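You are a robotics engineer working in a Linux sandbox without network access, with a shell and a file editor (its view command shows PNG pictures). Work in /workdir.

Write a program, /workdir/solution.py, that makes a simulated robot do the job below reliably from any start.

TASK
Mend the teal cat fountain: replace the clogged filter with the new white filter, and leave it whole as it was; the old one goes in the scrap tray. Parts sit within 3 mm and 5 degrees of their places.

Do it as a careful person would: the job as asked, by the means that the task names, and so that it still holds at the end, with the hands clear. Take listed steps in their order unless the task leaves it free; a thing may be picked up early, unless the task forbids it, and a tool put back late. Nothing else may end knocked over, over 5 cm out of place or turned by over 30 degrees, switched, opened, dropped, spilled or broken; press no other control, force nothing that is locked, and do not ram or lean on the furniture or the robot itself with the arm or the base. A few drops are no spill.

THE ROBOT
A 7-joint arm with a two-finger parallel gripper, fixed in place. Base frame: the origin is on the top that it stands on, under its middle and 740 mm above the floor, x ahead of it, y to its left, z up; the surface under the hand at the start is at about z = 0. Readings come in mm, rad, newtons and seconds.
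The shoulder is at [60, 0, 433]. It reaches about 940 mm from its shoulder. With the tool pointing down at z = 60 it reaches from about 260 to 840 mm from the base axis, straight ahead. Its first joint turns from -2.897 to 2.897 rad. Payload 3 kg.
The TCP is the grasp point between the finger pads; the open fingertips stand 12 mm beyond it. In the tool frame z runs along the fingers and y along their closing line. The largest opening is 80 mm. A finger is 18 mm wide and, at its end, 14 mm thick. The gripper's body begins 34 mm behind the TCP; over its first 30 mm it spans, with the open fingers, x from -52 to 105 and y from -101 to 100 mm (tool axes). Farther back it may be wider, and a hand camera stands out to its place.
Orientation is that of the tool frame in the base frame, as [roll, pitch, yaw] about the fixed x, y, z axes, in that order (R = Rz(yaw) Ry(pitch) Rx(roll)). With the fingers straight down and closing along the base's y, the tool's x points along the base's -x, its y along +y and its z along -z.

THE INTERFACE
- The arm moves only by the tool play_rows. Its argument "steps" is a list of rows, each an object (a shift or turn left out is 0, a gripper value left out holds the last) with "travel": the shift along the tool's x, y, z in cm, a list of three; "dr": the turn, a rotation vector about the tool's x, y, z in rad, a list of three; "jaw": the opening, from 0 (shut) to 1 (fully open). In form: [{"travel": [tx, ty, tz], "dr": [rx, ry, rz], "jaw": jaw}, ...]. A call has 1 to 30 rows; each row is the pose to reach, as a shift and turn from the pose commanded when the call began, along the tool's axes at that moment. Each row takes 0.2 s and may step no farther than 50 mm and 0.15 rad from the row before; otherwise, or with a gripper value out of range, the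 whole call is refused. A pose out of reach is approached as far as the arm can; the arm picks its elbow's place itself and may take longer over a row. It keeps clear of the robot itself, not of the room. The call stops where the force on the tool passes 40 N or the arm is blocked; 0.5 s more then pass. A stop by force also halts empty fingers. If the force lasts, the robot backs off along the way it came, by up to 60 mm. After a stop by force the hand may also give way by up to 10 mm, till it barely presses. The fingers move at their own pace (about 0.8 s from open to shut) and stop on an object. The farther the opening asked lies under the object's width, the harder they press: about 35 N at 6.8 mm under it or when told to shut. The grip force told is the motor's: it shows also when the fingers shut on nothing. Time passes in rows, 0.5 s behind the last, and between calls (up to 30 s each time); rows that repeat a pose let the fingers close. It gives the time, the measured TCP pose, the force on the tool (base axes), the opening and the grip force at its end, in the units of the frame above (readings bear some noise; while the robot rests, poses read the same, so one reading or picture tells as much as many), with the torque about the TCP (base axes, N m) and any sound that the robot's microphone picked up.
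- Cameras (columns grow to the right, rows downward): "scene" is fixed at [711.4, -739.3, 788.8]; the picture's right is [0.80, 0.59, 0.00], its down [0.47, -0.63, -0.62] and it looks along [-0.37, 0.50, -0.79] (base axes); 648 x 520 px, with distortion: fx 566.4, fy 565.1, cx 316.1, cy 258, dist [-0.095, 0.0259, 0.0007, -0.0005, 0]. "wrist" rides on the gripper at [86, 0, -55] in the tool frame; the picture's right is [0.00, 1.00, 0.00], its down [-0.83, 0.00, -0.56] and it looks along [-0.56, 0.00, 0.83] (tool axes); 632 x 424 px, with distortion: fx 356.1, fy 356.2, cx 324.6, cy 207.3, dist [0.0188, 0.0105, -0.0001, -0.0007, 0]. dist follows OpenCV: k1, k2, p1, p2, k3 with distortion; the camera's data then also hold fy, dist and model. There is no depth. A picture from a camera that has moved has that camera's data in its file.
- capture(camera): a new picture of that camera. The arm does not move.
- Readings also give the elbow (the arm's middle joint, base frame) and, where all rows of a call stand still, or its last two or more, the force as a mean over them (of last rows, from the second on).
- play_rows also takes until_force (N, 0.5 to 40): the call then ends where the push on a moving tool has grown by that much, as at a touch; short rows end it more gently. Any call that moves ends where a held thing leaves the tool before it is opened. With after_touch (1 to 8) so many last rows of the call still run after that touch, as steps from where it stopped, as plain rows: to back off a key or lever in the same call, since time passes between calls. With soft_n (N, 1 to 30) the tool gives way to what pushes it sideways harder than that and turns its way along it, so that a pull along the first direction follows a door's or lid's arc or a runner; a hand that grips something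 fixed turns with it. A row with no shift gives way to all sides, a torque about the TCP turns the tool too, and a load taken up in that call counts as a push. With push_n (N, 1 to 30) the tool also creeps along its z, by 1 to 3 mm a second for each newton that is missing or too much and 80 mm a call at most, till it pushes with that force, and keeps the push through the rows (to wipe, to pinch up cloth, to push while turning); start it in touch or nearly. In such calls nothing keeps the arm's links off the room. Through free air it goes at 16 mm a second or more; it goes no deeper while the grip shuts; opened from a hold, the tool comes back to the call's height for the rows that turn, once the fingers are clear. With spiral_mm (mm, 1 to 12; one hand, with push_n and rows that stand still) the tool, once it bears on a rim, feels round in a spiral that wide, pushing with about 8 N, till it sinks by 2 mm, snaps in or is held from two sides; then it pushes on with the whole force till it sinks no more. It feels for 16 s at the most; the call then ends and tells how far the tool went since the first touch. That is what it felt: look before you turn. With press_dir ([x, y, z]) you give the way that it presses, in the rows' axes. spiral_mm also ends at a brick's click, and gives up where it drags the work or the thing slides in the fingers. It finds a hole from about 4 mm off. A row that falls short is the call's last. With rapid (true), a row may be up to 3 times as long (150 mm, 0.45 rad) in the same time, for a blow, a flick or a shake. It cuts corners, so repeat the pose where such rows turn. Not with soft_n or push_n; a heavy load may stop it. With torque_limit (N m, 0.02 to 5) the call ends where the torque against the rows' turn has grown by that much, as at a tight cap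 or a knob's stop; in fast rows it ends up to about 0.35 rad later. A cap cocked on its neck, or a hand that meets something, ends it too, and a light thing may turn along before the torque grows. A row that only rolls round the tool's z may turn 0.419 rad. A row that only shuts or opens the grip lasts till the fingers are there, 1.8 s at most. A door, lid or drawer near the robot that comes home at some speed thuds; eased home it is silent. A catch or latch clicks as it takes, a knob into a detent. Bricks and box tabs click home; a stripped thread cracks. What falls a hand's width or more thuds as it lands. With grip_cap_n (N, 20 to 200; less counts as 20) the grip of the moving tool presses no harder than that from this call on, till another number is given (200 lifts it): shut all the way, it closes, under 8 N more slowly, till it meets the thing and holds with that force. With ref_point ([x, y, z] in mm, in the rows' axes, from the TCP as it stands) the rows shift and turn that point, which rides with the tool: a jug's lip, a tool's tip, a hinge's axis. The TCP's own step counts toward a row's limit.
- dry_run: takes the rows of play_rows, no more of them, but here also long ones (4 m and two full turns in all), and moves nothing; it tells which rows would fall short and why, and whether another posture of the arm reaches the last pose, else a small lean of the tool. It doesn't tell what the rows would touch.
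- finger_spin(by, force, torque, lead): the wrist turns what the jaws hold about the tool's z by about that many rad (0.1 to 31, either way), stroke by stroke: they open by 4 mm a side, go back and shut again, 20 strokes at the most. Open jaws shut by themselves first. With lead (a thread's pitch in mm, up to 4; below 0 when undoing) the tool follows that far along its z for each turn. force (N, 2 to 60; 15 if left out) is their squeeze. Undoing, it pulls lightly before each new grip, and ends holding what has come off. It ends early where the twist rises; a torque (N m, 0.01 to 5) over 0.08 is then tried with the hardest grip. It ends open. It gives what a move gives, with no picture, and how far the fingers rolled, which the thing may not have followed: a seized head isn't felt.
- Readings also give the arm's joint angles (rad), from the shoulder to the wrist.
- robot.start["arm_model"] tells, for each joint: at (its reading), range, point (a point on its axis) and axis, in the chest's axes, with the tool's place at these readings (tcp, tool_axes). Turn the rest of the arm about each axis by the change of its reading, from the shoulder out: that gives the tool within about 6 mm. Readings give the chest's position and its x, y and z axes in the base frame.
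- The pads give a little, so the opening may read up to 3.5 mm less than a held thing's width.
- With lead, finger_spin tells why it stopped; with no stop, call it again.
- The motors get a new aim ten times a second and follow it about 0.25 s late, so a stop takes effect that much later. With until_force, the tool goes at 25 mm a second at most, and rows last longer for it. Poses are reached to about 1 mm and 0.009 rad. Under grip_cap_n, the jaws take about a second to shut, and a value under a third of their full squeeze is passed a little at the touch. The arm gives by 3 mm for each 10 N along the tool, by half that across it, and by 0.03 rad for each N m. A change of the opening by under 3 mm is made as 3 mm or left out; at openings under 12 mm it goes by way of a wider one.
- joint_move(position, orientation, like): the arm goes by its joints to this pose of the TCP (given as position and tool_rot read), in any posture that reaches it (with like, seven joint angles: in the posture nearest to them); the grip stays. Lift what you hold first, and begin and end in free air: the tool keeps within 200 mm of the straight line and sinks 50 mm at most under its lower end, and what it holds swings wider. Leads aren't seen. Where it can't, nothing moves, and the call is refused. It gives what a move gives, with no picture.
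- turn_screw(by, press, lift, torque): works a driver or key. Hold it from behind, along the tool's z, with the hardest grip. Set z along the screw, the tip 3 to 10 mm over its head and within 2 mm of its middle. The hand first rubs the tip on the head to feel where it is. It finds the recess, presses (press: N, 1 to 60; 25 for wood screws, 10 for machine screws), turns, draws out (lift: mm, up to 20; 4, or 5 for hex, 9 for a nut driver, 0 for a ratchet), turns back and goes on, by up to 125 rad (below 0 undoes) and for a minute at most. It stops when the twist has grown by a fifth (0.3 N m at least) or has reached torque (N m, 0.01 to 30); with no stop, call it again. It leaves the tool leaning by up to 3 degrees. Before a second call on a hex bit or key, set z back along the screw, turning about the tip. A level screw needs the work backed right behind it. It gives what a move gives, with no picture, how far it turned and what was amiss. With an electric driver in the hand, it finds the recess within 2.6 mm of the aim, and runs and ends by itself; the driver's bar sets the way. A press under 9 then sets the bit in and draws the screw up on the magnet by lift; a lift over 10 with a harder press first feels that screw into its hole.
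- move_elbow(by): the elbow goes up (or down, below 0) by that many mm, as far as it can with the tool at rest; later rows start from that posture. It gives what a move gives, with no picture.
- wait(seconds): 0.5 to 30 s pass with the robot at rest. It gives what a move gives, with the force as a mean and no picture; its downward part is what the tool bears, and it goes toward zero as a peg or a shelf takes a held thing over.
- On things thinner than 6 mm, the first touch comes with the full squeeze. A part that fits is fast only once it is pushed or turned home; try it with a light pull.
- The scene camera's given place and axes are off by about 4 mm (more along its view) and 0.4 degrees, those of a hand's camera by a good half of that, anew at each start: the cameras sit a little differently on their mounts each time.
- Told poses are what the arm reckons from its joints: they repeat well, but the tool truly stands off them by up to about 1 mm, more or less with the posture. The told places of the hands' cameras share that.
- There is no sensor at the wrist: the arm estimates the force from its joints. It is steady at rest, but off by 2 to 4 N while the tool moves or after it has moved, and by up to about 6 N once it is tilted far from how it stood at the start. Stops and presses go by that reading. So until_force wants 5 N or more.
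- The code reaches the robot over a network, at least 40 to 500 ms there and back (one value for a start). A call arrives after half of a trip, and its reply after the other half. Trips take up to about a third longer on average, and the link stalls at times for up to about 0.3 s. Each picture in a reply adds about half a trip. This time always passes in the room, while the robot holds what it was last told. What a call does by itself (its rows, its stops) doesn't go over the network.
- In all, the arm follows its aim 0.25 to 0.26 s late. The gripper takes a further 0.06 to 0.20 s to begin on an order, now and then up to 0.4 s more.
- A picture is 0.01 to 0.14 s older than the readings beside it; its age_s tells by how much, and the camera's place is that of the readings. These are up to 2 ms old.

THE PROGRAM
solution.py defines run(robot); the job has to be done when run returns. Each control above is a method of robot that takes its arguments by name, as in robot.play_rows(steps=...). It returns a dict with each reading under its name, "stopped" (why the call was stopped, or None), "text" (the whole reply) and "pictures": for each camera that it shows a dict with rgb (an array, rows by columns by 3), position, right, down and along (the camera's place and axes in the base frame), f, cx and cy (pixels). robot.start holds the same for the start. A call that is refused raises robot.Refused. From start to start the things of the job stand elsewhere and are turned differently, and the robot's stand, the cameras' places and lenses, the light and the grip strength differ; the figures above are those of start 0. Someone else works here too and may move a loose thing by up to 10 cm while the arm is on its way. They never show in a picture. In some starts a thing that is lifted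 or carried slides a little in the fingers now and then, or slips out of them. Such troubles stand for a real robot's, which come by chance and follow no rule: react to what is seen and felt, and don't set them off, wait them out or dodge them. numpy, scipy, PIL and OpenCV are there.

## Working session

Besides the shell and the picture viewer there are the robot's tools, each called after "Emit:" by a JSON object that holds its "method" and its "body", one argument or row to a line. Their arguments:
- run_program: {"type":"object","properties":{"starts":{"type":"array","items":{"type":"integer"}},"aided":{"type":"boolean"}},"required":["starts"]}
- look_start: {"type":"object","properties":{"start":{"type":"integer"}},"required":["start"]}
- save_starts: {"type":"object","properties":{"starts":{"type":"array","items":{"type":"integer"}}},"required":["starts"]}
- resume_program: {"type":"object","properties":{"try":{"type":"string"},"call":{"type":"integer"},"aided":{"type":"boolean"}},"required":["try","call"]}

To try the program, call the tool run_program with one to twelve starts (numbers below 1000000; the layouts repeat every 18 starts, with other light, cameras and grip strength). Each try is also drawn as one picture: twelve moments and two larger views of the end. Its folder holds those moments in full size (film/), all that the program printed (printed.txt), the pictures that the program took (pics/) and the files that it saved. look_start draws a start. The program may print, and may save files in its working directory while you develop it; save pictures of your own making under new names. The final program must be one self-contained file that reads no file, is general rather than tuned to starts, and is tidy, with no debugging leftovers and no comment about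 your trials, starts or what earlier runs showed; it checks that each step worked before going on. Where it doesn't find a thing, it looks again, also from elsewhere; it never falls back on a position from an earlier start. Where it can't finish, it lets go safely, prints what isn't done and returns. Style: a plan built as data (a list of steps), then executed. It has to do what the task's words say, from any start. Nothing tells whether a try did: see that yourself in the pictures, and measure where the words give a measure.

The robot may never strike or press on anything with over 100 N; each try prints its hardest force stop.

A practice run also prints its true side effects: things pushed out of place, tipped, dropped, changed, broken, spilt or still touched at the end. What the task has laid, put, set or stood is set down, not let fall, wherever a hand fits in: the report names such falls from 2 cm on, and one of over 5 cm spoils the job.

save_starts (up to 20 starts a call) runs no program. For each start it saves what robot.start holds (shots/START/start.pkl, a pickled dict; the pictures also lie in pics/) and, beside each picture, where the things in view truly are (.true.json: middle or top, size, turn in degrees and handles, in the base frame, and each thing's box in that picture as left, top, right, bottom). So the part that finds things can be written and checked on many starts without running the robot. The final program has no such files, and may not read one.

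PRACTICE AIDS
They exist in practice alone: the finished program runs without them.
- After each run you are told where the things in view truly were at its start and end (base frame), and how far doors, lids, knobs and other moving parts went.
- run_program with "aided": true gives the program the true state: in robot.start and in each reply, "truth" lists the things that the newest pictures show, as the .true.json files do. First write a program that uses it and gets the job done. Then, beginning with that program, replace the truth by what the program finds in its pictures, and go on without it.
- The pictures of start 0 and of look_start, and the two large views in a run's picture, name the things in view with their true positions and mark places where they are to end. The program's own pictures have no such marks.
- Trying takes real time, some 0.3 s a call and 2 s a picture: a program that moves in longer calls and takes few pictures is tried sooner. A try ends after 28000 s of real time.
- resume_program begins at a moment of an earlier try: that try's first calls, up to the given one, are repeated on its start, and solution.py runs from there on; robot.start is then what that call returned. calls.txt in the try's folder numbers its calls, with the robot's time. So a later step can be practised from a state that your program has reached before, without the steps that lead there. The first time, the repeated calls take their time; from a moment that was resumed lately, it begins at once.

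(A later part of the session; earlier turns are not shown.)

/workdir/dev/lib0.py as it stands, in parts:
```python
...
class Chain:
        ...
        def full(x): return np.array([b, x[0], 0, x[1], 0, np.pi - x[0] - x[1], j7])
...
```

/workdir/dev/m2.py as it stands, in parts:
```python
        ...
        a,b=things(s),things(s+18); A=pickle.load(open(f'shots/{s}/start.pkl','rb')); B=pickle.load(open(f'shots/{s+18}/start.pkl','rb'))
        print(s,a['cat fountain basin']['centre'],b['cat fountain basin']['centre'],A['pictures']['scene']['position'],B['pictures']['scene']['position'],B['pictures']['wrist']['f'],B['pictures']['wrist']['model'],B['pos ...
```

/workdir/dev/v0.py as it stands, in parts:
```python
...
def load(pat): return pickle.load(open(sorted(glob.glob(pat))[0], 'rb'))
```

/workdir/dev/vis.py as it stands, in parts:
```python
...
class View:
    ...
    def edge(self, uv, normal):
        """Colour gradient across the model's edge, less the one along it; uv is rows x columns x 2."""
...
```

View /workdir/pics/a.png

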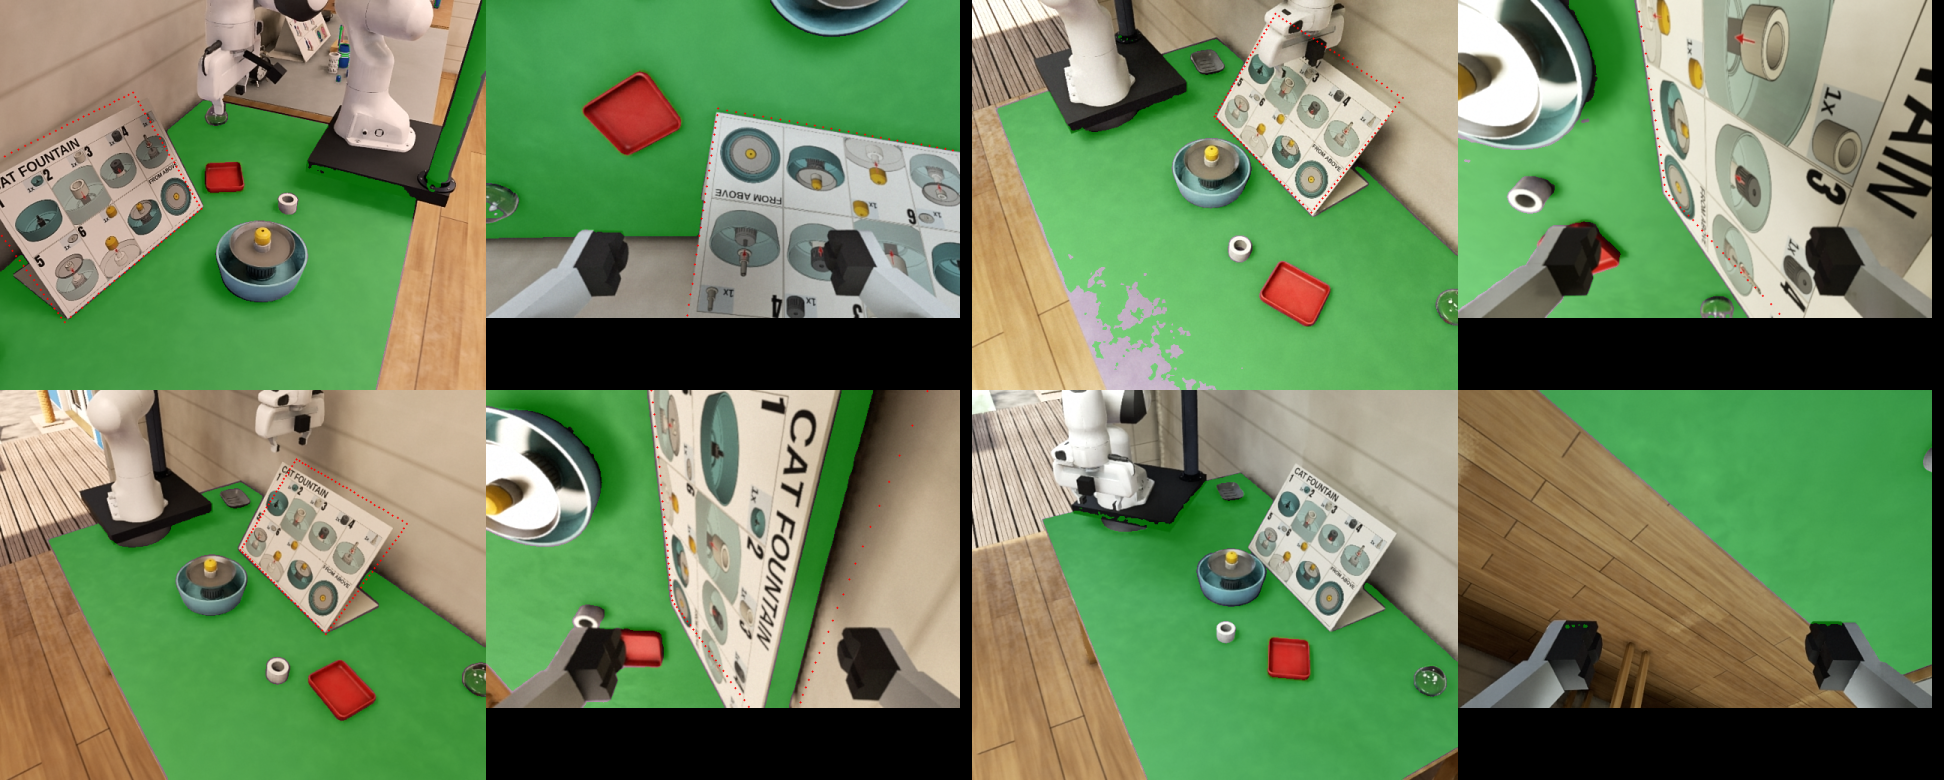

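```bash
mkdir -p /workdir/src; cd /workdir; cat > src/a_head.py <<'EOF'
"""Replaces the clogged filter of the cat fountain.

The fountain is a loose stack on the basin's post: filter, pump cover, riser pipe, dish, spout.
The upper parts are set aside on free table, the filters are changed and the stack is built up again.
All parts are round, so each is found by fitting its profile to the edges in a picture.
Lengths are in mm, angles in rad, forces in N; places are in the base frame.
"""
from collections import namedtuple
from functools import cached_property

import cv2
import numpy as np
from scipy.optimize import least_squares
from scipy.spatial.transform import Rotation

# profile: (radius, height) corners; seat: height of its foot in the whole fountain; rests_on: the part
# below it; grip: height of the TCP over its foot; width: the opening that holds it; tint: its colour class.
Kind = namedtuple("Kind", "profile seat rests_on grip width tint")
RING = [(14.1, 0), (22, 0), (23.5, 1.4), (23.5, 30.4), (22.2, 31.8), (14.1, 31.8)]
KINDS = {
    "basin": Kind([(0, 0), (84.3, 0), (93.6, 62.6), (89.4, 62.6), (79.9, 11.6), (75, 6.5), (32.4, 6.5),
                   (32.4, 9.6), (30, 9.6), (30, 6.5), (12.8, 6.5), (12.8, 37.3), (11.8, 38.7), (4.8, 38.7),
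                   (4.8, 59.6), (3.7, 61.8), (0, 61.8)], 0, None, None, None, "teal"),
    "clogged filter": Kind(RING, 7, "basin", 29, 45.7, "brown"),
    "white filter": Kind(RING, 7, "basin", 28, 45.7, "pale"),
    "pump cover": Kind([(24.6, 0), (28.6, 0), (28.6, 36.8), (26.6, 38.9), (5.9, 38.9), (5.9, 36), (24.6, 36)],
                       7, "basin", 29, 56, "pale"),
    "riser pipe": Kind([(6, 0), (18.1, 0), (18.1, 2.3), (11.4, 2.9), (12.1, 27.5), (7.1, 27.5), (7.1, 60.2),
                        (5.9, 61.5), (3.7, 61.5), (3.7, 22), (6, 22)], 46.9, "basin", 42, 13.3, "pale"),
    "dish": Kind([(7.4, 0), (58, 0), (66.1, 12.4), (64.4, 12.4), (57, 1), (17, 1), (17, 18.3), (16, 19.5),
                  (7.4, 19.5)], 74.8, "riser pipe", 16, 32.9, "pale"),
    "spout": Kind([(7.5, 0), (16, 0), (16, 15.3), (13, 20.4), (2.7, 23.5), (2.7, 12), (7.5, 12)],
                  96.9, "riser pipe", 14, 31, "yellow"),
}
TRAY_SIZE, TRAY_RIM, TRAY_FLOOR = (120, 100), 22, 4
LEAFLET_HALF, LEAFLET_LEAN, LEAFLET_TOP = 210, 153, 265
UP = np.array([0.0, 0.0, 1.0])


class Trouble(Exception):
    """A step did not work out and may be tried again."""


# ---------------------------------------------------------------- geometry

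def unit(v):
    return v / np.maximum(np.linalg.norm(v, axis=-1, keepdims=True), 1e-9)


def spin(rotvec):
    return Rotation.from_rotvec(rotvec).as_matrix()


def wrap(angle):
    return (angle + np.pi) % (2 * np.pi) - np.pi


def bearing(point):
    return np.arctan2(point[1], point[0])


def at_height(point, z):
    return np.array([point[0], point[1], z], float)


def ring(radius, z, count):
    turn = 2 * np.pi * np.arange(count) / count
    return np.stack([radius * np.cos(turn), radius * np.sin(turn), np.full(count, float(z))], 1)


def disc(radius, step):
    """Level offsets on a square grid, out to the radius."""
    line = step * np.arange(-int(radius / step), int(radius / step) + 1)
    points = np.stack([*np.meshgrid(line, line), np.zeros((len(line),) * 2)], -1).reshape(-1, 3)
    return points[np.linalg.norm(points, axis=1) <= radius]


def peaks(points, scores, apart, count):
    """Indices of the best scores whose points lie well apart."""
    scores, best = scores.astype(float), []
    while len(best) < count and len(scores) and scores.max() > 0:
        best.append(int(scores.argmax()))
        scores[np.linalg.norm(points - points[best[-1]], axis=1) < apart] = 0
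    return best


class Body:
    """A round part, placed by the middle of its foot and the direction of its axis."""

    def __init__(self, name, foot, axis=UP):
        self.name, self.kind = name, KINDS[name]
        self.profile = np.array(self.kind.profile, float)
        self.radius, self.height = self.profile.max(0)
        self.foot, self.axis = np.array(foot, float), unit(np.array(axis, float))

    @property
    def middle(self):
        return self.point(self.height / 2)

    @property
    def tilt(self):
        return np.arccos(np.clip(self.axis[2], -1, 1))

    @cached_property
    def frame(self):
        side = np.eye(3)[np.argmin(np.abs(self.axis))]
        first = unit(side - self.axis * (side @ self.axis))
        return np.stack([first, np.cross(self.axis, first), self.axis], 1)

    @cached_property
    def cloud(self):
        """Points all over its surface."""
        rings = []
        for here, there in zip(self.profile, np.roll(self.profile, -1, 0)):
            for r, z in np.linspace(here, there, 1 + int(np.linalg.norm(there - here) / 10), endpoint=False):
                rings.append(ring(r, z, max(8, int(r * 0.7))))
        return self.foot + np.concatenate(rings) @ self.frame.T

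    def point(self, height):
        return self.foot + height * self.axis

    def moved(self, shift=np.zeros(3), turn=np.eye(3), pivot=np.zeros(3)):
        return Body(self.name, pivot + turn @ (self.foot - pivot) + shift, turn @ self.axis)

    def hides(self, points, eye):
        """Which of the points this body hides from the eye."""
        p, d = (points - self.foot) @ self.frame, (eye - points) @ self.frame
        (r0, z0), (r1, z1) = self.profile.T[:, :, None], np.roll(self.profile, -1, 0).T[:, :, None]
        flat = z1 == z0
        slope = (r1 - r0) / np.where(flat, 1, z1 - z0)
        rp, rd = r0 + slope * (p[:, 2] - z0), slope * d[:, 2]
        a = d[:, 0] ** 2 + d[:, 1] ** 2 - rd ** 2
        b = p[:, 0] * d[:, 0] + p[:, 1] * d[:, 1] - rp * rd
        c = p[:, 0] ** 2 + p[:, 1] ** 2 - rp ** 2
        with np.errstate(all="ignore"):
            t = (z0 - p[:, 2]) / d[:, 2]
            r = np.hypot(p[:, 0] + t * d[:, 0], p[:, 1] + t * d[:, 1])
            hit = flat & (t > 0) & (t < 1) & ((r - r0) * (r - r1) <= 0)
            root = np.sqrt(b * b - a * c)
            for t in ((-b - root) / a, (-b + root) / a):
                z = p[:, 2] + t * d[:, 2]
                hit |= ~flat & (t > 0) & (t < 1) & ((z - z0) * (z - z1) <= 0)
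        return hit.any(0)

    def edges(self, view, others=(), spacing=4.0):
        """Unhidden points of its creases and outlines, with their normals in the picture."""
        eye = (view.origin - self.foot) @ self.frame
        step = spacing * np.linalg.norm(eye) / view.focal[0]
        ahead = np.roll(self.profile, -1, 0)
        along = unit(ahead - self.profile)
        out = np.stack([along[:, 1], -along[:, 0]], 1)
        corner = unit(out + np.roll(out, 1, 0))
        rows = []
        for i, (r, z) in enumerate(self.profile):
            if r > 0:
                count = int(np.clip(2 * np.pi * r / step, 6, 160))
                turn = bearing(eye) + 2 * np.pi * (np.arange(count) + 0.5) / count
                rows.append(np.broadcast_arrays(turn, r, z, *corner[i], 1.0, 0.0, 0.0))
            count = int(np.linalg.norm(ahead[i] - self.profile[i]) / step)
            if out[i, 0] > 0.05 and count:
                cosine = (r - out[i, 1] * (eye[2] - z) / out[i, 0]) / max(np.hypot(*eye[:2]), 1e-6)
                side = np.linspace(self.profile[i], ahead[i], 2 * count + 1)[1::2].T
                for sign in (-1, 1) if abs(cosine) < 1 else ():
                    turn = bearing(eye) + sign * np.arccos(cosine)
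                    rows.append(np.broadcast_arrays(turn, *side, *out[i], 0.0, *along[i]))
        turn, r, z, out_r, out_z, around, run_r, run_z = np.concatenate(rows, 1)[:, :, None]
        radial = np.hstack([np.cos(turn), np.sin(turn), 0 * turn]) @ self.frame.T
        points = self.foot + radial * r + self.axis * z
        lifted = points + 0.15 * (radial * out_r + self.axis * out_z)
        tangent = np.cross(self.axis, radial) * around + radial * run_r + self.axis * run_z
        keep = np.arange(len(points))
        for body in (self, *others):
            keep = keep[~body.hides(lifted[keep], view.origin)]
        return points[keep], view.normals(points[keep], tangent[keep])


def leaflet_points(place, along, up):
    """Points of the leaflet's leaning sheet; place is (x, y, yaw) of the middle of its lower edge."""
    along, up = np.broadcast_arrays(along, up)
    local = np.stack([along * LEAFLET_HALF, up * LEAFLET_LEAN, np.maximum(up, 0) * LEAFLET_TOP], -1)
    return local.reshape(-1, 3) @ spin(UP * place[2]).T + at_height(place, 0)


EOF
cat > src/b_vision.py <<'EOF'
# ---------------------------------------------------------------- vision

class View:
    """One picture with its camera model, its colour classes and its edge strengths."""

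    BINS = 12

    def __init__(self, picture, mount=np.zeros(6)):
        self.rgb = np.ascontiguousarray(picture["rgb"], np.uint8)
        self.size = np.array(self.rgb.shape[1::-1])
        self.focal = np.array([picture["f"], picture.get("fy", picture["f"])], float)
        self.centre = np.array([picture["cx"], picture["cy"]], float)
        self.dist = np.array(picture.get("dist", np.zeros(5)), float)
        self.told_origin = np.array(picture["position"], float)
        axes = np.array([picture["right"], picture["down"], picture["along"]], float).T
        self.told_axes = Rotation.from_matrix(axes).as_matrix()
        self.remount(mount)
        tone = cv2.GaussianBlur(np.sqrt(self.rgb.astype(np.float32) + 8), (0, 0), 0.7)
        self.gx, self.gy = cv2.Sobel(tone, -1, 1, 0) / 8, cv2.Sobel(tone, -1, 0, 1) / 8
        self.grain = max(0.03, float(np.median(np.linalg.norm(self.gx, axis=2))))
        self.covered = np.zeros(self.rgb.shape[:2], np.uint8)

    def remount(self, mount):
        """Corrects the told camera pose by a shift and a turn, both in the camera's axes."""
        self.origin = self.told_origin + self.told_axes @ mount[:3]
        self.axes = self.told_axes @ spin(mount[3:])

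    def project(self, points):
        q = (points - self.origin) @ self.axes
        depth = np.maximum(q[..., 2], 1.0)
        x, y = np.clip(q[..., 0] / depth, -1.3, 1.3), np.clip(q[..., 1] / depth, -1.3, 1.3)
        k1, k2, p1, p2, k3 = self.dist
        r2 = x * x + y * y
        k = 1 + r2 * (k1 + r2 * (k2 + r2 * k3))
        bent = np.stack([x * k + 2 * p1 * x * y + p2 * (r2 + 2 * x * x),
                         y * k + p1 * (r2 + 2 * y * y) + 2 * p2 * x * y], -1)
        return bent * self.focal + self.centre

    def normals(self, points, tangents):
        run = unit(self.project(points + 0.1 * tangents) - self.project(points))
        return np.stack([run[:, 1], -run[:, 0]], 1)

    def pixel_size(self, point):
        return np.linalg.norm(point - self.origin) / self.focal[0]

    def cover(self, points):
        """Leaves the convex hull of these points out of all searches."""
        cv2.fillConvexPoly(self.covered, cv2.convexHull(np.rint(self.project(points)).astype(np.int32)), 1)

    def pick(self, image, uv):
        px = np.clip(np.rint(uv), 0, self.size - 1).astype(np.int32)
        return image[px[..., 1], px[..., 0]]

    def shows(self, uv):
        return np.all((uv >= 3) & (uv <= self.size - 4), axis=-1) & (self.pick(self.covered, uv) == 0)

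    def tinted(self, tint, points):
        """Which of the points are in view and of that colour class."""
        uv = self.project(points)
        return self.shows(uv) & self.pick(self.tints[tint], uv)

    @cached_property
    def tints(self):
        colour = cv2.GaussianBlur(self.rgb.astype(np.float32), (0, 0), 1.0) + 4
        light = colour.sum(2)
        r, g, b = np.moveaxis(colour, 2, 0) / light
        tints = {"table": (b - g > 0.025) & (r - g > -0.12 * (b - g)) & (r - b < 0.03) & (light > 45),
                 "teal": (g - r > 0.04) & (b - r > 0.04),
                 "red": (r - g > 0.24) & (r - b > 0.24) & (np.abs(g - b) < 0.35 * (r - g)),
                 "yellow": (g - b > 0.15) & (r - g > -0.01),
                 "brown": (g - b > 0.03) & (r - b > 0.03)}
        tints["pale"] = np.ptp([r, g, b], axis=0) < 0.09
        tints["paper"] = ~tints["table"] & (light > 200)
        return tints

    def strength(self, gx, gy, nx, ny):
        """The gradient across an edge of this normal, and how clear that edge is from 0 to 1."""
        across = np.sqrt(np.einsum("...c,...c", *[gx * nx + gy * ny] * 2))
        along = np.sqrt(np.einsum("...c,...c", *[gy * nx - gx * ny] * 2))
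        clear = np.maximum(across - 1.5 * along - self.grain, 0)
        return across, clear / (clear + 2.5 * self.grain)

    @cached_property
    def edge_maps(self):
        """Edge clearness for each direction, widened by a pixel, less that of mere clutter."""
        maps = []
        for angle in np.pi * np.arange(self.BINS, dtype=np.float32) / self.BINS:
            wide = cv2.dilate(self.strength(self.gx, self.gy, np.cos(angle), np.sin(angle))[1], np.ones((3, 3)))
            maps.append(wide - 0.6 * cv2.blur(wide, (15, 15)))
        return np.array(maps)

    def scan(self, points, normals, shifts):
        """How well the edge points meet the picture's edges under each shift."""
        uv = self.project(points + shifts[:, None])
        shown = self.shows(uv)
        px = np.clip(np.rint(uv), 0, self.size - 1).astype(np.int32)
        bins = np.rint(np.arctan2(normals[:, 1], normals[:, 0]) * self.BINS / np.pi).astype(int) % self.BINS
        found = self.edge_maps[bins, px[..., 1], px[..., 0]] * shown
        return found.sum(1) / np.maximum(shown.sum(1), max(12, 0.5 * len(points)))

    def match(self, uv, normals, sigma):
        """For each point, the offset to the picture's edge near it, the trust in it and its clearness."""
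        reach = np.ceil(2.5 * sigma + 1)
        offsets = np.arange(-reach, reach + 0.1, 0.5)
        probes = (uv[:, None] + offsets[:, None] * normals[:, None]).astype(np.float32)
        gx, gy = (cv2.remap(g, probes, None, cv2.INTER_LINEAR) for g in (self.gx, self.gy))
        across, clear = self.strength(gx, gy, *normals.T[:, :, None, None])
        left, mid, right = across[:, :-2], across[:, 1:-1], across[:, 2:]
        peak = (mid > left) & (mid >= right) & self.shows(uv)[:, None]
        where = offsets[1:-1] + 0.25 * peak * (left - right) / np.where(peak, left - 2 * mid + right, -1)
        weight = peak * clear[:, 1:-1] * np.exp(-0.5 * (where / sigma) ** 2)
        total = weight.sum(1)
        offset = (weight * where).sum(1) / np.maximum(total, 1e-9)
        return offset, total / (total + 0.25) / (1 + (offset / sigma) ** 2), weight.max(1)

    def slopes(self, points, normals):
        """Pixels across the edge for each mm that a point moves along the base's axes."""
        uv = self.project(points)
        return np.stack([((self.project(points + 0.01 * e) - uv) * normals).sum(1) / 0.01 for e in np.eye(3)], 1)


Fit = namedtuple("Fit", "bodies score")


def outline(view, bodies, others=(), spacing=4.0):
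    """The edge points and normals of a group of bodies."""
    found = [b.edges(view, [o for o in (*bodies, *others) if o is not b], spacing) for b in bodies]
    return tuple(np.concatenate(column) for column in zip(*found))


def agreement(view, bodies, others=()):
    """From 0 to 1, how clearly the picture shows these bodies just there."""
    points, normals = outline(view, bodies, others)
    uv = view.project(points)
    shown = view.shows(uv).sum()
    if shown < 12:
        return 0.0
    return float(view.match(uv, normals, 1.0)[2].sum() / max(shown, 0.4 * len(points)))


def refine(view, bodies, others, spread, frame=np.eye(3)):
    """Moves a group onto the picture's edges; spread is the expected shift and turn along the frame's axes."""
    stiffness, done = 1 / np.array(spread, float) ** 2, np.zeros(6)
    for sigma in (2.0, 1.4, 1.0, 0.8):
        points, normals = outline(view, bodies, others)
        if len(points) < 12:
            break
        for _ in range(2):
            pivot = bodies[0].middle
            offset, trust, _ = view.match(view.project(points), normals, sigma)
            slope = view.slopes(points, normals)
            jac = np.hstack([slope @ frame, np.cross(points - pivot, slope) @ frame])
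            step = np.linalg.solve(jac.T @ (jac * trust[:, None]) + np.diag(stiffness),
                                   jac.T @ (trust * offset) - stiffness * done)
            done += step
            shift, turn = frame @ step[:3], spin(frame @ step[3:])
            points = pivot + (points - pivot) @ turn.T + shift
            bodies = [b.moved(shift, turn, pivot) for b in bodies]
    return Fit(bodies, agreement(view, bodies, others))


STANDING = (5, 5, 0.3, 1e-4, 1e-4, 1e-4)


def colouring(view, body):
    """From 0 to 1, how much of the body has its own colour."""
    uv = view.project(0.85 * body.cloud + 0.15 * body.middle)
    shown = view.shows(uv)
    return float(view.pick(view.tints[body.kind.tint], uv)[shown].sum() / max(shown.sum(), 1))


def search(view, bodies, others, radius, count=3, spread=STANDING):
    """The best fits of a group within the radius of where it is thought to be, best first."""
    first = bodies[0]
    pixel = view.pixel_size(first.middle)
    tile = max(12.0, 0.07 * pixel * view.focal[0])
    shifts, scores = [], []
    for centre in disc(radius + 0.7 * tile, 2 * tile):
        there = [b.moved(centre) for b in bodies]
        probes = there[0].cloud[::9]
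        if not view.tinted(first.kind.tint, probes + disc(1.5 * tile, tile / 2)[:, None]).any():
            continue
        near = disc(1.45 * tile, 2.2 * view.pixel_size(there[0].middle))
        near = near[(np.abs(near).max(1) <= tile + pixel) & (np.linalg.norm(near + centre, axis=1) <= radius)]
        points, normals = outline(view, there, others, max(3.0, first.radius / pixel / 7))
        if len(near) and len(points):
            shifts.append(near + centre)
            scores.append(view.scan(points, normals, near))
    if not shifts:
        return []
    shifts, scores = np.concatenate(shifts), np.concatenate(scores)
    fits = [refine(view, [b.moved(shifts[i]) for b in bodies], others, spread)
            for i in peaks(shifts, scores, max(4 * pixel, radius / 15), count)]
    return sorted(fits, key=lambda fit: -fit.score)


def calibrate(views, bodies):
    """The hand camera's error of mounting, from pictures of one standing group with the hand turned."""
    stiffness = 1 / np.array([3, 3, 3, 0.005, 0.005, 0.005, 10, 10]) ** 2
    known = np.zeros(8)
    for sigma in (4, 3, 3, 2, 2, 1.5, 1, 1, 0.8, 0.8):
        lhs, rhs = np.diag(stiffness), -stiffness * known
        group = [b.moved(at_height(known[6:], 0)) for b in bodies]
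        for view in views:
            view.remount(known[:6])
            points, normals = outline(view, group)
            offset, trust, _ = view.match(view.project(points), normals, sigma)
            slope = view.slopes(points, normals)
            jac = np.hstack([-slope @ view.told_axes, -np.cross(points - view.origin, slope) @ view.axes,
                             slope[:, :2]])
            lhs, rhs = lhs + jac.T @ (jac * trust[:, None]), rhs + jac.T @ (trust * offset)
        known += np.linalg.solve(lhs, rhs)
    for view in views:
        view.remount(known[:6])
    return known[:6], [b.moved(at_height(known[6:], 0)) for b in bodies]


class Plan:
    """A grid on a level plane, for pictures laid out as seen from above."""

    def __init__(self, centre, half, cell, z=0.0):
        line = np.arange(-half, half + cell / 2, cell)
        x, y = np.meshgrid(centre[0] + line, centre[1] + line)
        self.cell, self.points = cell, np.stack([x, y, np.full_like(x, z)], -1)

    def of(self, tint, views):
        return np.any([view.tinted(tint, self.points) for view in views], axis=0)


def find_tray(view, near, half):
    """The tray's (x, y, yaw) as a red patch of its size, or None."""
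    plan = Plan(near, half, 2.0, 0.7 * TRAY_RIM)
    patches = cv2.findContours(plan.of("red", [view]).astype(np.uint8), cv2.RETR_EXTERNAL, cv2.CHAIN_APPROX_NONE)[0]
    best, least = None, 22
    for patch in patches:
        (x, y), (a, b), angle = cv2.minAreaRect(patch)
        sides = plan.cell * np.array([max(a, b), min(a, b)])
        miss = np.abs(sides - 4 - TRAY_SIZE).max()
        if miss < least and cv2.contourArea(patch) > 0.7 * a * b:
            corner = plan.points[0, 0]
            best = np.array([corner[0] + plan.cell * x, corner[1] + plan.cell * y,
                             np.radians(angle) + (np.pi / 2 if b > a else 0)])
            least = miss
    return best


def find_leaflet(views):
    """The leaflet's (x, y, yaw), as a sheet that rises from the table along an edge of its width, or None."""
    plan = Plan((0, 0), 1100, 8.0)
    table = plan.of("table", views)
    sides = table.astype(np.float32) - (plan.of("paper", views) & ~table)
    patch = Plan((0, 0), 272, plan.cell).points
    places, scores = [], []
    for yaw in np.radians(np.arange(0, 360, 3)):
        along, behind = np.moveaxis(patch @ spin(UP * yaw)[:, :2], -1, 0)
        along, back, front = np.abs(along), np.abs(behind - 16) < 12, np.abs(behind + 16) < 12
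        zones = ((front & (along < 260), 0.35), (back & (along < 200), -0.35), (back & (np.abs(along - 245) < 22), 0.3))
        score = cv2.filter2D(sides, -1, sum(share * zone / zone.sum() for zone, share in zones).astype(np.float32))
        spot = np.unravel_index(score.argmax(), score.shape)
        places.append([*plan.points[spot][:2], yaw])
        scores.append(score[spot])
    places, best, most = np.array(places), None, 0.12
    line = np.linspace(0.03, 0.97, 24)
    along = np.concatenate([2 * line - 1, 2 * line - 1, 0 * line - 1, 0 * line + 1])
    up = np.concatenate([0 * line, 0 * line + 1, line, line])
    level = np.arange(len(up)) < 2 * len(line)
    shifts = disc(36, 3)
    for i in peaks(places * [1, 1, 300], np.array(scores), 100, 5):
        for turn in np.radians(np.arange(-3, 3.1, 1)):
            place = places[i] + [0, 0, turn]
            points = leaflet_points(place, along, up)
            tangents = unit(leaflet_points(place, along + 0.01 * level, up + 0.01 * ~level) - points)
            score = scores[i] * np.max([v.scan(points, v.normals(points, tangents), shifts) for v in views], axis=0)
            if score.max() > most:
                best, most = place + shifts[score.argmax()], score.max()
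    return best


EOF
cat > dev/common.py <<'EOF'
import sys, glob, pickle, json, time, os
src=''.join(open(f).read() for f in sorted(glob.glob('/workdir/src/*.py')))
exec(compile(src,'sol','exec'))
np.set_printoptions(precision=2,suppress=True,linewidth=200)
def things(s):
    o={}
    for k in (s%18,s%18+18):
        for c in ('scene','wrist'):
            for t in json.load(open(f'/workdir/shots/{k}/pics/000_{c}.true.json'))['things']: o[t['name']]=t
    return o
def draw(v,bodies,scale=1,crop=None,text=''):
    im=cv2.resize(v.rgb[:,:,::-1],None,fx=scale,fy=scale,interpolation=cv2.INTER_CUBIC if scale>=1 else cv2.INTER_AREA)
    for b in bodies:
        p,n=b.edges(v,[o for o in bodies if o is not b]); uv=v.project(p)
        for u in (uv[v.shows(uv)]+.5)*scale-.5: cv2.circle(im,(int(round(u[0]*16)),int(round(u[1]*16))),int(max(8,16*scale/3)),(0,0,255),-1,cv2.LINE_AA,4)
    if crop: im=im[int(crop[1]*scale):int(crop[3]*scale),int(crop[0]*scale):int(crop[2]*scale)].copy()
    cv2.putText(im,text,(4,14),0,0.45,(0,255,255),1)
    return im
def tile(ims,cols,out='/workdir/pics/a.png'):
    h=max(i.shape[0] for i in ims); w=max(i.shape[1] for i in ims); rows=(len(ims)+cols-1)//cols
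    W=np.zeros((rows*h,cols*w,3),np.uint8)
    for k,i in enumerate(ims): W[k//cols*h:k//cols*h+i.shape[0],k%cols*w:k%cols*w+i.shape[1]]=i
    cv2.imwrite(out,W)
EOF
cat > dev/t1.py <<'EOF'
from common import *
STACK=['basin','pump cover','riser pipe','dish','spout']
for s in range(int(sys.argv[1]),int(sys.argv[2])):
    d=pickle.load(open(f'shots/{s}/start.pkl','rb')); T=things(s)
    vs=[View(d['pictures'][c]) for c in ('scene','wrist')]; v=vs[0]
    t=time.time(); L=find_leaflet(vs); t1=time.time()-t
    if 'leaflet' in T and L is not None:
        y=np.radians(T['leaflet']['yaw']); e=np.array(T['leaflet']['centre'][:2])+96.5*np.array([np.sin(y),-np.cos(y)])
        le='%s %.0f'%(np.round(L[:2]-e),np.degrees(wrap(L[2]-y)))
    else: le=str(L)
    if L is not None:
        for w in vs: w.cover(leaflet_points(L,np.array([[-1],[1]]),np.array([0,1])))
    t=time.time(); F=search(v,[Body(n,[300,200,KINDS[n].seat]) for n in STACK],[],700); t2=time.time()-t
    c=np.array(T['cat fountain basin']['centre'][:2])
    t=time.time(); W=search(v,[Body('white filter',[*c,0])],F[0].bodies,600,count=6); t3=time.time()-t
    w=np.array(T['white filter']['centre'][:2])
    tr=find_tray(v,c,700)
    print(s,'leaf',le,'| basin',[(int(np.linalg.norm(f.bodies[0].foot[:2]-c)),round(f.score,2),round(colouring(v,f.bodies[0]),2)) for f in F[:2]],'| filt',[(int(np.linalg.norm(f.bodies[0].foot[:2]-w)),round(f.score,2),round(colouring(v,f.bodies[0]),2)) for f in W[:2]],'| tray',None if tr is None else np.round(tr[:2]-T['scrap tray']['centre'][:2]) if 'scrap tray' in T else 'ok?','%.1f %.1f %.1f'%(t1,t2,t3),flush=True)
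EOF
export OMP_NUM_THREADS=1 OPENBLAS_NUM_THREADS=1; (python3 dev/t1.py 0 18 > /tmp/o1 2>&1 &  python3 dev/t1.py 18 36 > /tmp/o2 2>&1; wait); cat /tmp/o1 /tmp/o2
```

```text
0 leaf [453.   -34.     5.67] | basin [(1, 0.57, 0.56), (45, 0.19, 0.52)] | filt [(0, 0.8, 0.99), (645, 0.32, 1.0)] | tray [ 1. -0.] 0.8 1.1 0.7
1 leaf [14. -7.] 1 | basin [(10, 0.6, 0.62), (36, 0.16, 0.37)] | filt [(7, 0.79, 1.0), (786, 0.31, 0.63)] | tray ok? 0.7 1.2 0.9
2 leaf [ 9. -4.] 0 | basin [(7, 0.6, 0.59), (565, 0.15, 0.0)] | filt [(6, 0.75, 1.0), (699, 0.37, 0.68)] | tray [ 9. -2.] 0.7 0.9 0.7
3 leaf [-17.   4.] -1 | basin [(16, 0.62, 0.73), (1019, 0.19, 0.06)] | filt [(19, 0.69, 1.0), (230, 0.33, 0.14)] | tray None 0.7 1.2 0.6
4 leaf [-14.   5.] 1 | basin [(9, 0.58, 0.74), (463, 0.25, 0.0)] | filt [(7, 0.78, 1.0), (158, 0.38, 0.63)] | tray ok? 0.7 1.1 1.0
5 leaf [-16.   7.] 1 | basin [(20, 0.58, 0.77), (47, 0.23, 0.6)] | filt [(15, 0.7, 1.0), (201, 0.38, 0.35)] | tray [-12.   1.] 0.7 0.9 0.5
6 leaf [10.  4.] 6 | basin [(8, 0.7, 0.41), (51, 0.19, 0.29)] | filt [(14, 0.82, 1.0), (644, 0.33, 0.96)] | tray ok? 0.7 1.0 0.7
7 leaf [377.   579.     4.66] | basin [(7, 0.7, 0.51), (49, 0.19, 0.41)] | filt [(117, 0.33, 0.99), (36, 0.28, 0.94)] | tray [-5.  8.] 0.7 1.5 0.5
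8 leaf [-12.  15.] 0 | basin [(19, 0.54, 0.75), (454, 0.23, 0.0)] | filt [(11, 0.76, 1.0), (780, 0.43, 0.79)] | tray ok? 0.7 1.3 0.9
9 leaf [  1. -13.] 1 | basin [(11, 0.66, 0.53), (773, 0.17, 0.0)] | filt [(9, 0.8, 1.0), (828, 0.29, 0.4)] | tray [ 3. -9.] 0.7 1.2 0.8
10 leaf [-15.   8.] 2 | basin [(9, 0.63, 0.67), (44, 0.22, 0.57)] | filt [(4, 0.74, 1.0), (291, 0.43, 0.75)] | tray [-3.  3.] 0.8 1.0 0.6
11 leaf [-6.  3.] 0 | basin [(6, 0.66, 0.61), (46, 0.24, 0.55)] | filt [(6, 0.81, 1.0), (212, 0.47, 0.62)] | tray [-5.  3.] 0.7 0.8 0.5
12 leaf [-21.  -6.] 2 | basin [(19, 0.58, 0.73), (59, 0.2, 0.6)] | filt [(20, 0.85, 1.0), (511, 0.31, 1.0)] | tray ok? 0.7 0.9 0.5
13 leaf [ 2. -6.] 1 | basin [(7, 0.62, 0.63), (56, 0.22, 0.47)] | filt [(5, 0.81, 0.99), (501, 0.42, 0.22)] | tray [ 1. -6.] 0.7 0.7 0.4
14 leaf [5. 0.] 0 | basin [(4, 0.64, 0.47), (46, 0.25, 0.41)] | filt [(2, 0.83, 0.94), (769, 0.4, 0.43)] | tray ok? 0.7 0.7 0.4
15 leaf [-7. -5.] -1 | basin [(9, 0.6, 0.43), (33, 0.24, 0.35)] | filt [(9, 0.76, 0.95), (386, 0.37, 0.98)] | tray [-11.  -4.] 0.7 0.6 0.3
16 leaf [7. 8.] 1 | basin [(11, 0.63, 0.75), (71, 0.23, 0.61)] | filt [(9, 0.72, 1.0), (685, 0.51, 0.91)] | tray ok? 0.7 0.9 0.5
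17 leaf [-8.  0.] 0 | basin [(6, 0.68, 0.64), (45, 0.21, 0.57)] | filt [(7, 0.81, 1.0), (191, 0.28, 0.32)] | tray [-5.  1.] 0.7 1.4 1.1
18 leaf [451.   -23.     5.69] | basin [(8, 0.56, 0.57), (39, 0.19, 0.51)] | filt [(8, 0.74, 1.0), (178, 0.43, 0.33)] | tray [-0.  8.] 0.8 0.9 0.4
19 leaf [-8.  8.] 0 | basin [(8, 0.67, 0.65), (47, 0.22, 0.58)] | filt [(8, 0.75, 1.0), (224, 0.48, 0.12)] | tray ok? 0.7 1.4 0.8
20 leaf [ 8. -3.] 0 | basin [(5, 0.68, 0.64), (49, 0.23, 0.58)] | filt [(5, 0.73, 1.0), (41, 0.17, 0.91)] | tray [ 6. -8.] 0.7 1.3 0.9
21 leaf [-2. -5.] 0 | basin [(5, 0.66, 0.54), (43, 0.21, 0.49)] | filt [(4, 0.81, 1.0), (411, 0.28, 0.41)] | tray None 0.7 1.2 0.7
22 leaf [ 3. -0.] 1 | basin [(2, 0.65, 0.54), (47, 0.2, 0.48)] | filt [(2, 0.84, 1.0), (641, 0.41, 0.97)] | tray ok? 0.7 0.8 0.6
23 leaf [11. -4.] -1 | basin [(7, 0.62, 0.54), (52, 0.18, 0.46)] | filt [(9, 0.74, 1.0), (696, 0.36, 1.0)] | tray [10. -7.] 0.7 1.0 0.6
24 leaf [-10.   4.] 1 | basin [(11, 0.64, 0.62), (40, 0.25, 0.57)] | filt [(10, 0.8, 1.0), (881, 0.26, 1.0)] | tray ok? 0.7 0.8 0.4
25 leaf [380.   567.     4.66] | basin [(7, 0.59, 0.55), (39, 0.22, 0.52)] | filt [(7, 0.74, 1.0), (521, 0.24, 0.45)] | tray [-3. -5.] 0.7 1.0 0.5
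26 leaf [-2. -4.] 2 | basin [(5, 0.59, 0.54), (47, 0.21, 0.47)] | filt [(4, 0.81, 0.86), (761, 0.33, 0.73)] | tray ok? 0.7 0.8 0.5
27 leaf [25.  1.] 1 | basin [(10, 0.66, 0.69), (632, 0.2, 0.0)] | filt [(15, 0.76, 1.0), (295, 0.25, 0.08)] | tray [10.  2.] 0.7 1.4 0.9
28 leaf [-8. 10.] 1 | basin [(12, 0.53, 0.64), (53, 0.25, 0.56)] | filt [(9, 0.78, 1.0), (279, 0.39, 0.04)] | tray [ 0. 11.] 0.7 0.6 0.3
29 leaf [-3.  3.] 1 | basin [(3, 0.59, 0.6), (49, 0.21, 0.56)] | filt [(5, 0.72, 1.0), (435, 0.3, 0.76)] | tray [-2.  6.] 0.7 1.1 0.7
30 leaf [-2. -2.] 1 | basin [(3, 0.61, 0.44), (53, 0.14, 0.4)] | filt [(2, 0.74, 1.0), (531, 0.36, 0.94)] | tray ok? 0.7 1.2 0.8
31 leaf [-7.  4.] 2 | basin [(8, 0.59, 0.62), (40, 0.23, 0.54)] | filt [(9, 0.82, 1.0), (189, 0.33, 0.86)] | tray [-7.  5.] 0.7 0.6 0.4
32 leaf [-8.  0.] 0 | basin [(10, 0.56, 0.63), (45, 0.17, 0.56)] | filt [(7, 0.74, 0.99), (224, 0.2, 0.62)] | tray ok? 0.7 0.9 0.8
33 leaf [-6.  9.] 0 | basin [(8, 0.67, 0.63), (55, 0.22, 0.6)] | filt [(8, 0.82, 0.97), (377, 0.36, 1.0)] | tray [-7. 13.] 0.7 1.9 0.8
34 leaf [-11.   8.] 2 | basin [(15, 0.57, 0.71), (51, 0.22, 0.62)] | filt [(11, 0.8, 1.0), (182, 0.4, 0.29)] | tray ok? 0.7 0.9 0.5
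35 leaf [ 8. -8.] 0 | basin [(7, 0.65, 0.6), (48, 0.2, 0.56)] | filt [(6, 0.75, 1.0), (630, 0.24, 1.0)] | tray [ 7. -3.] 0.7 1.5 1.0
```

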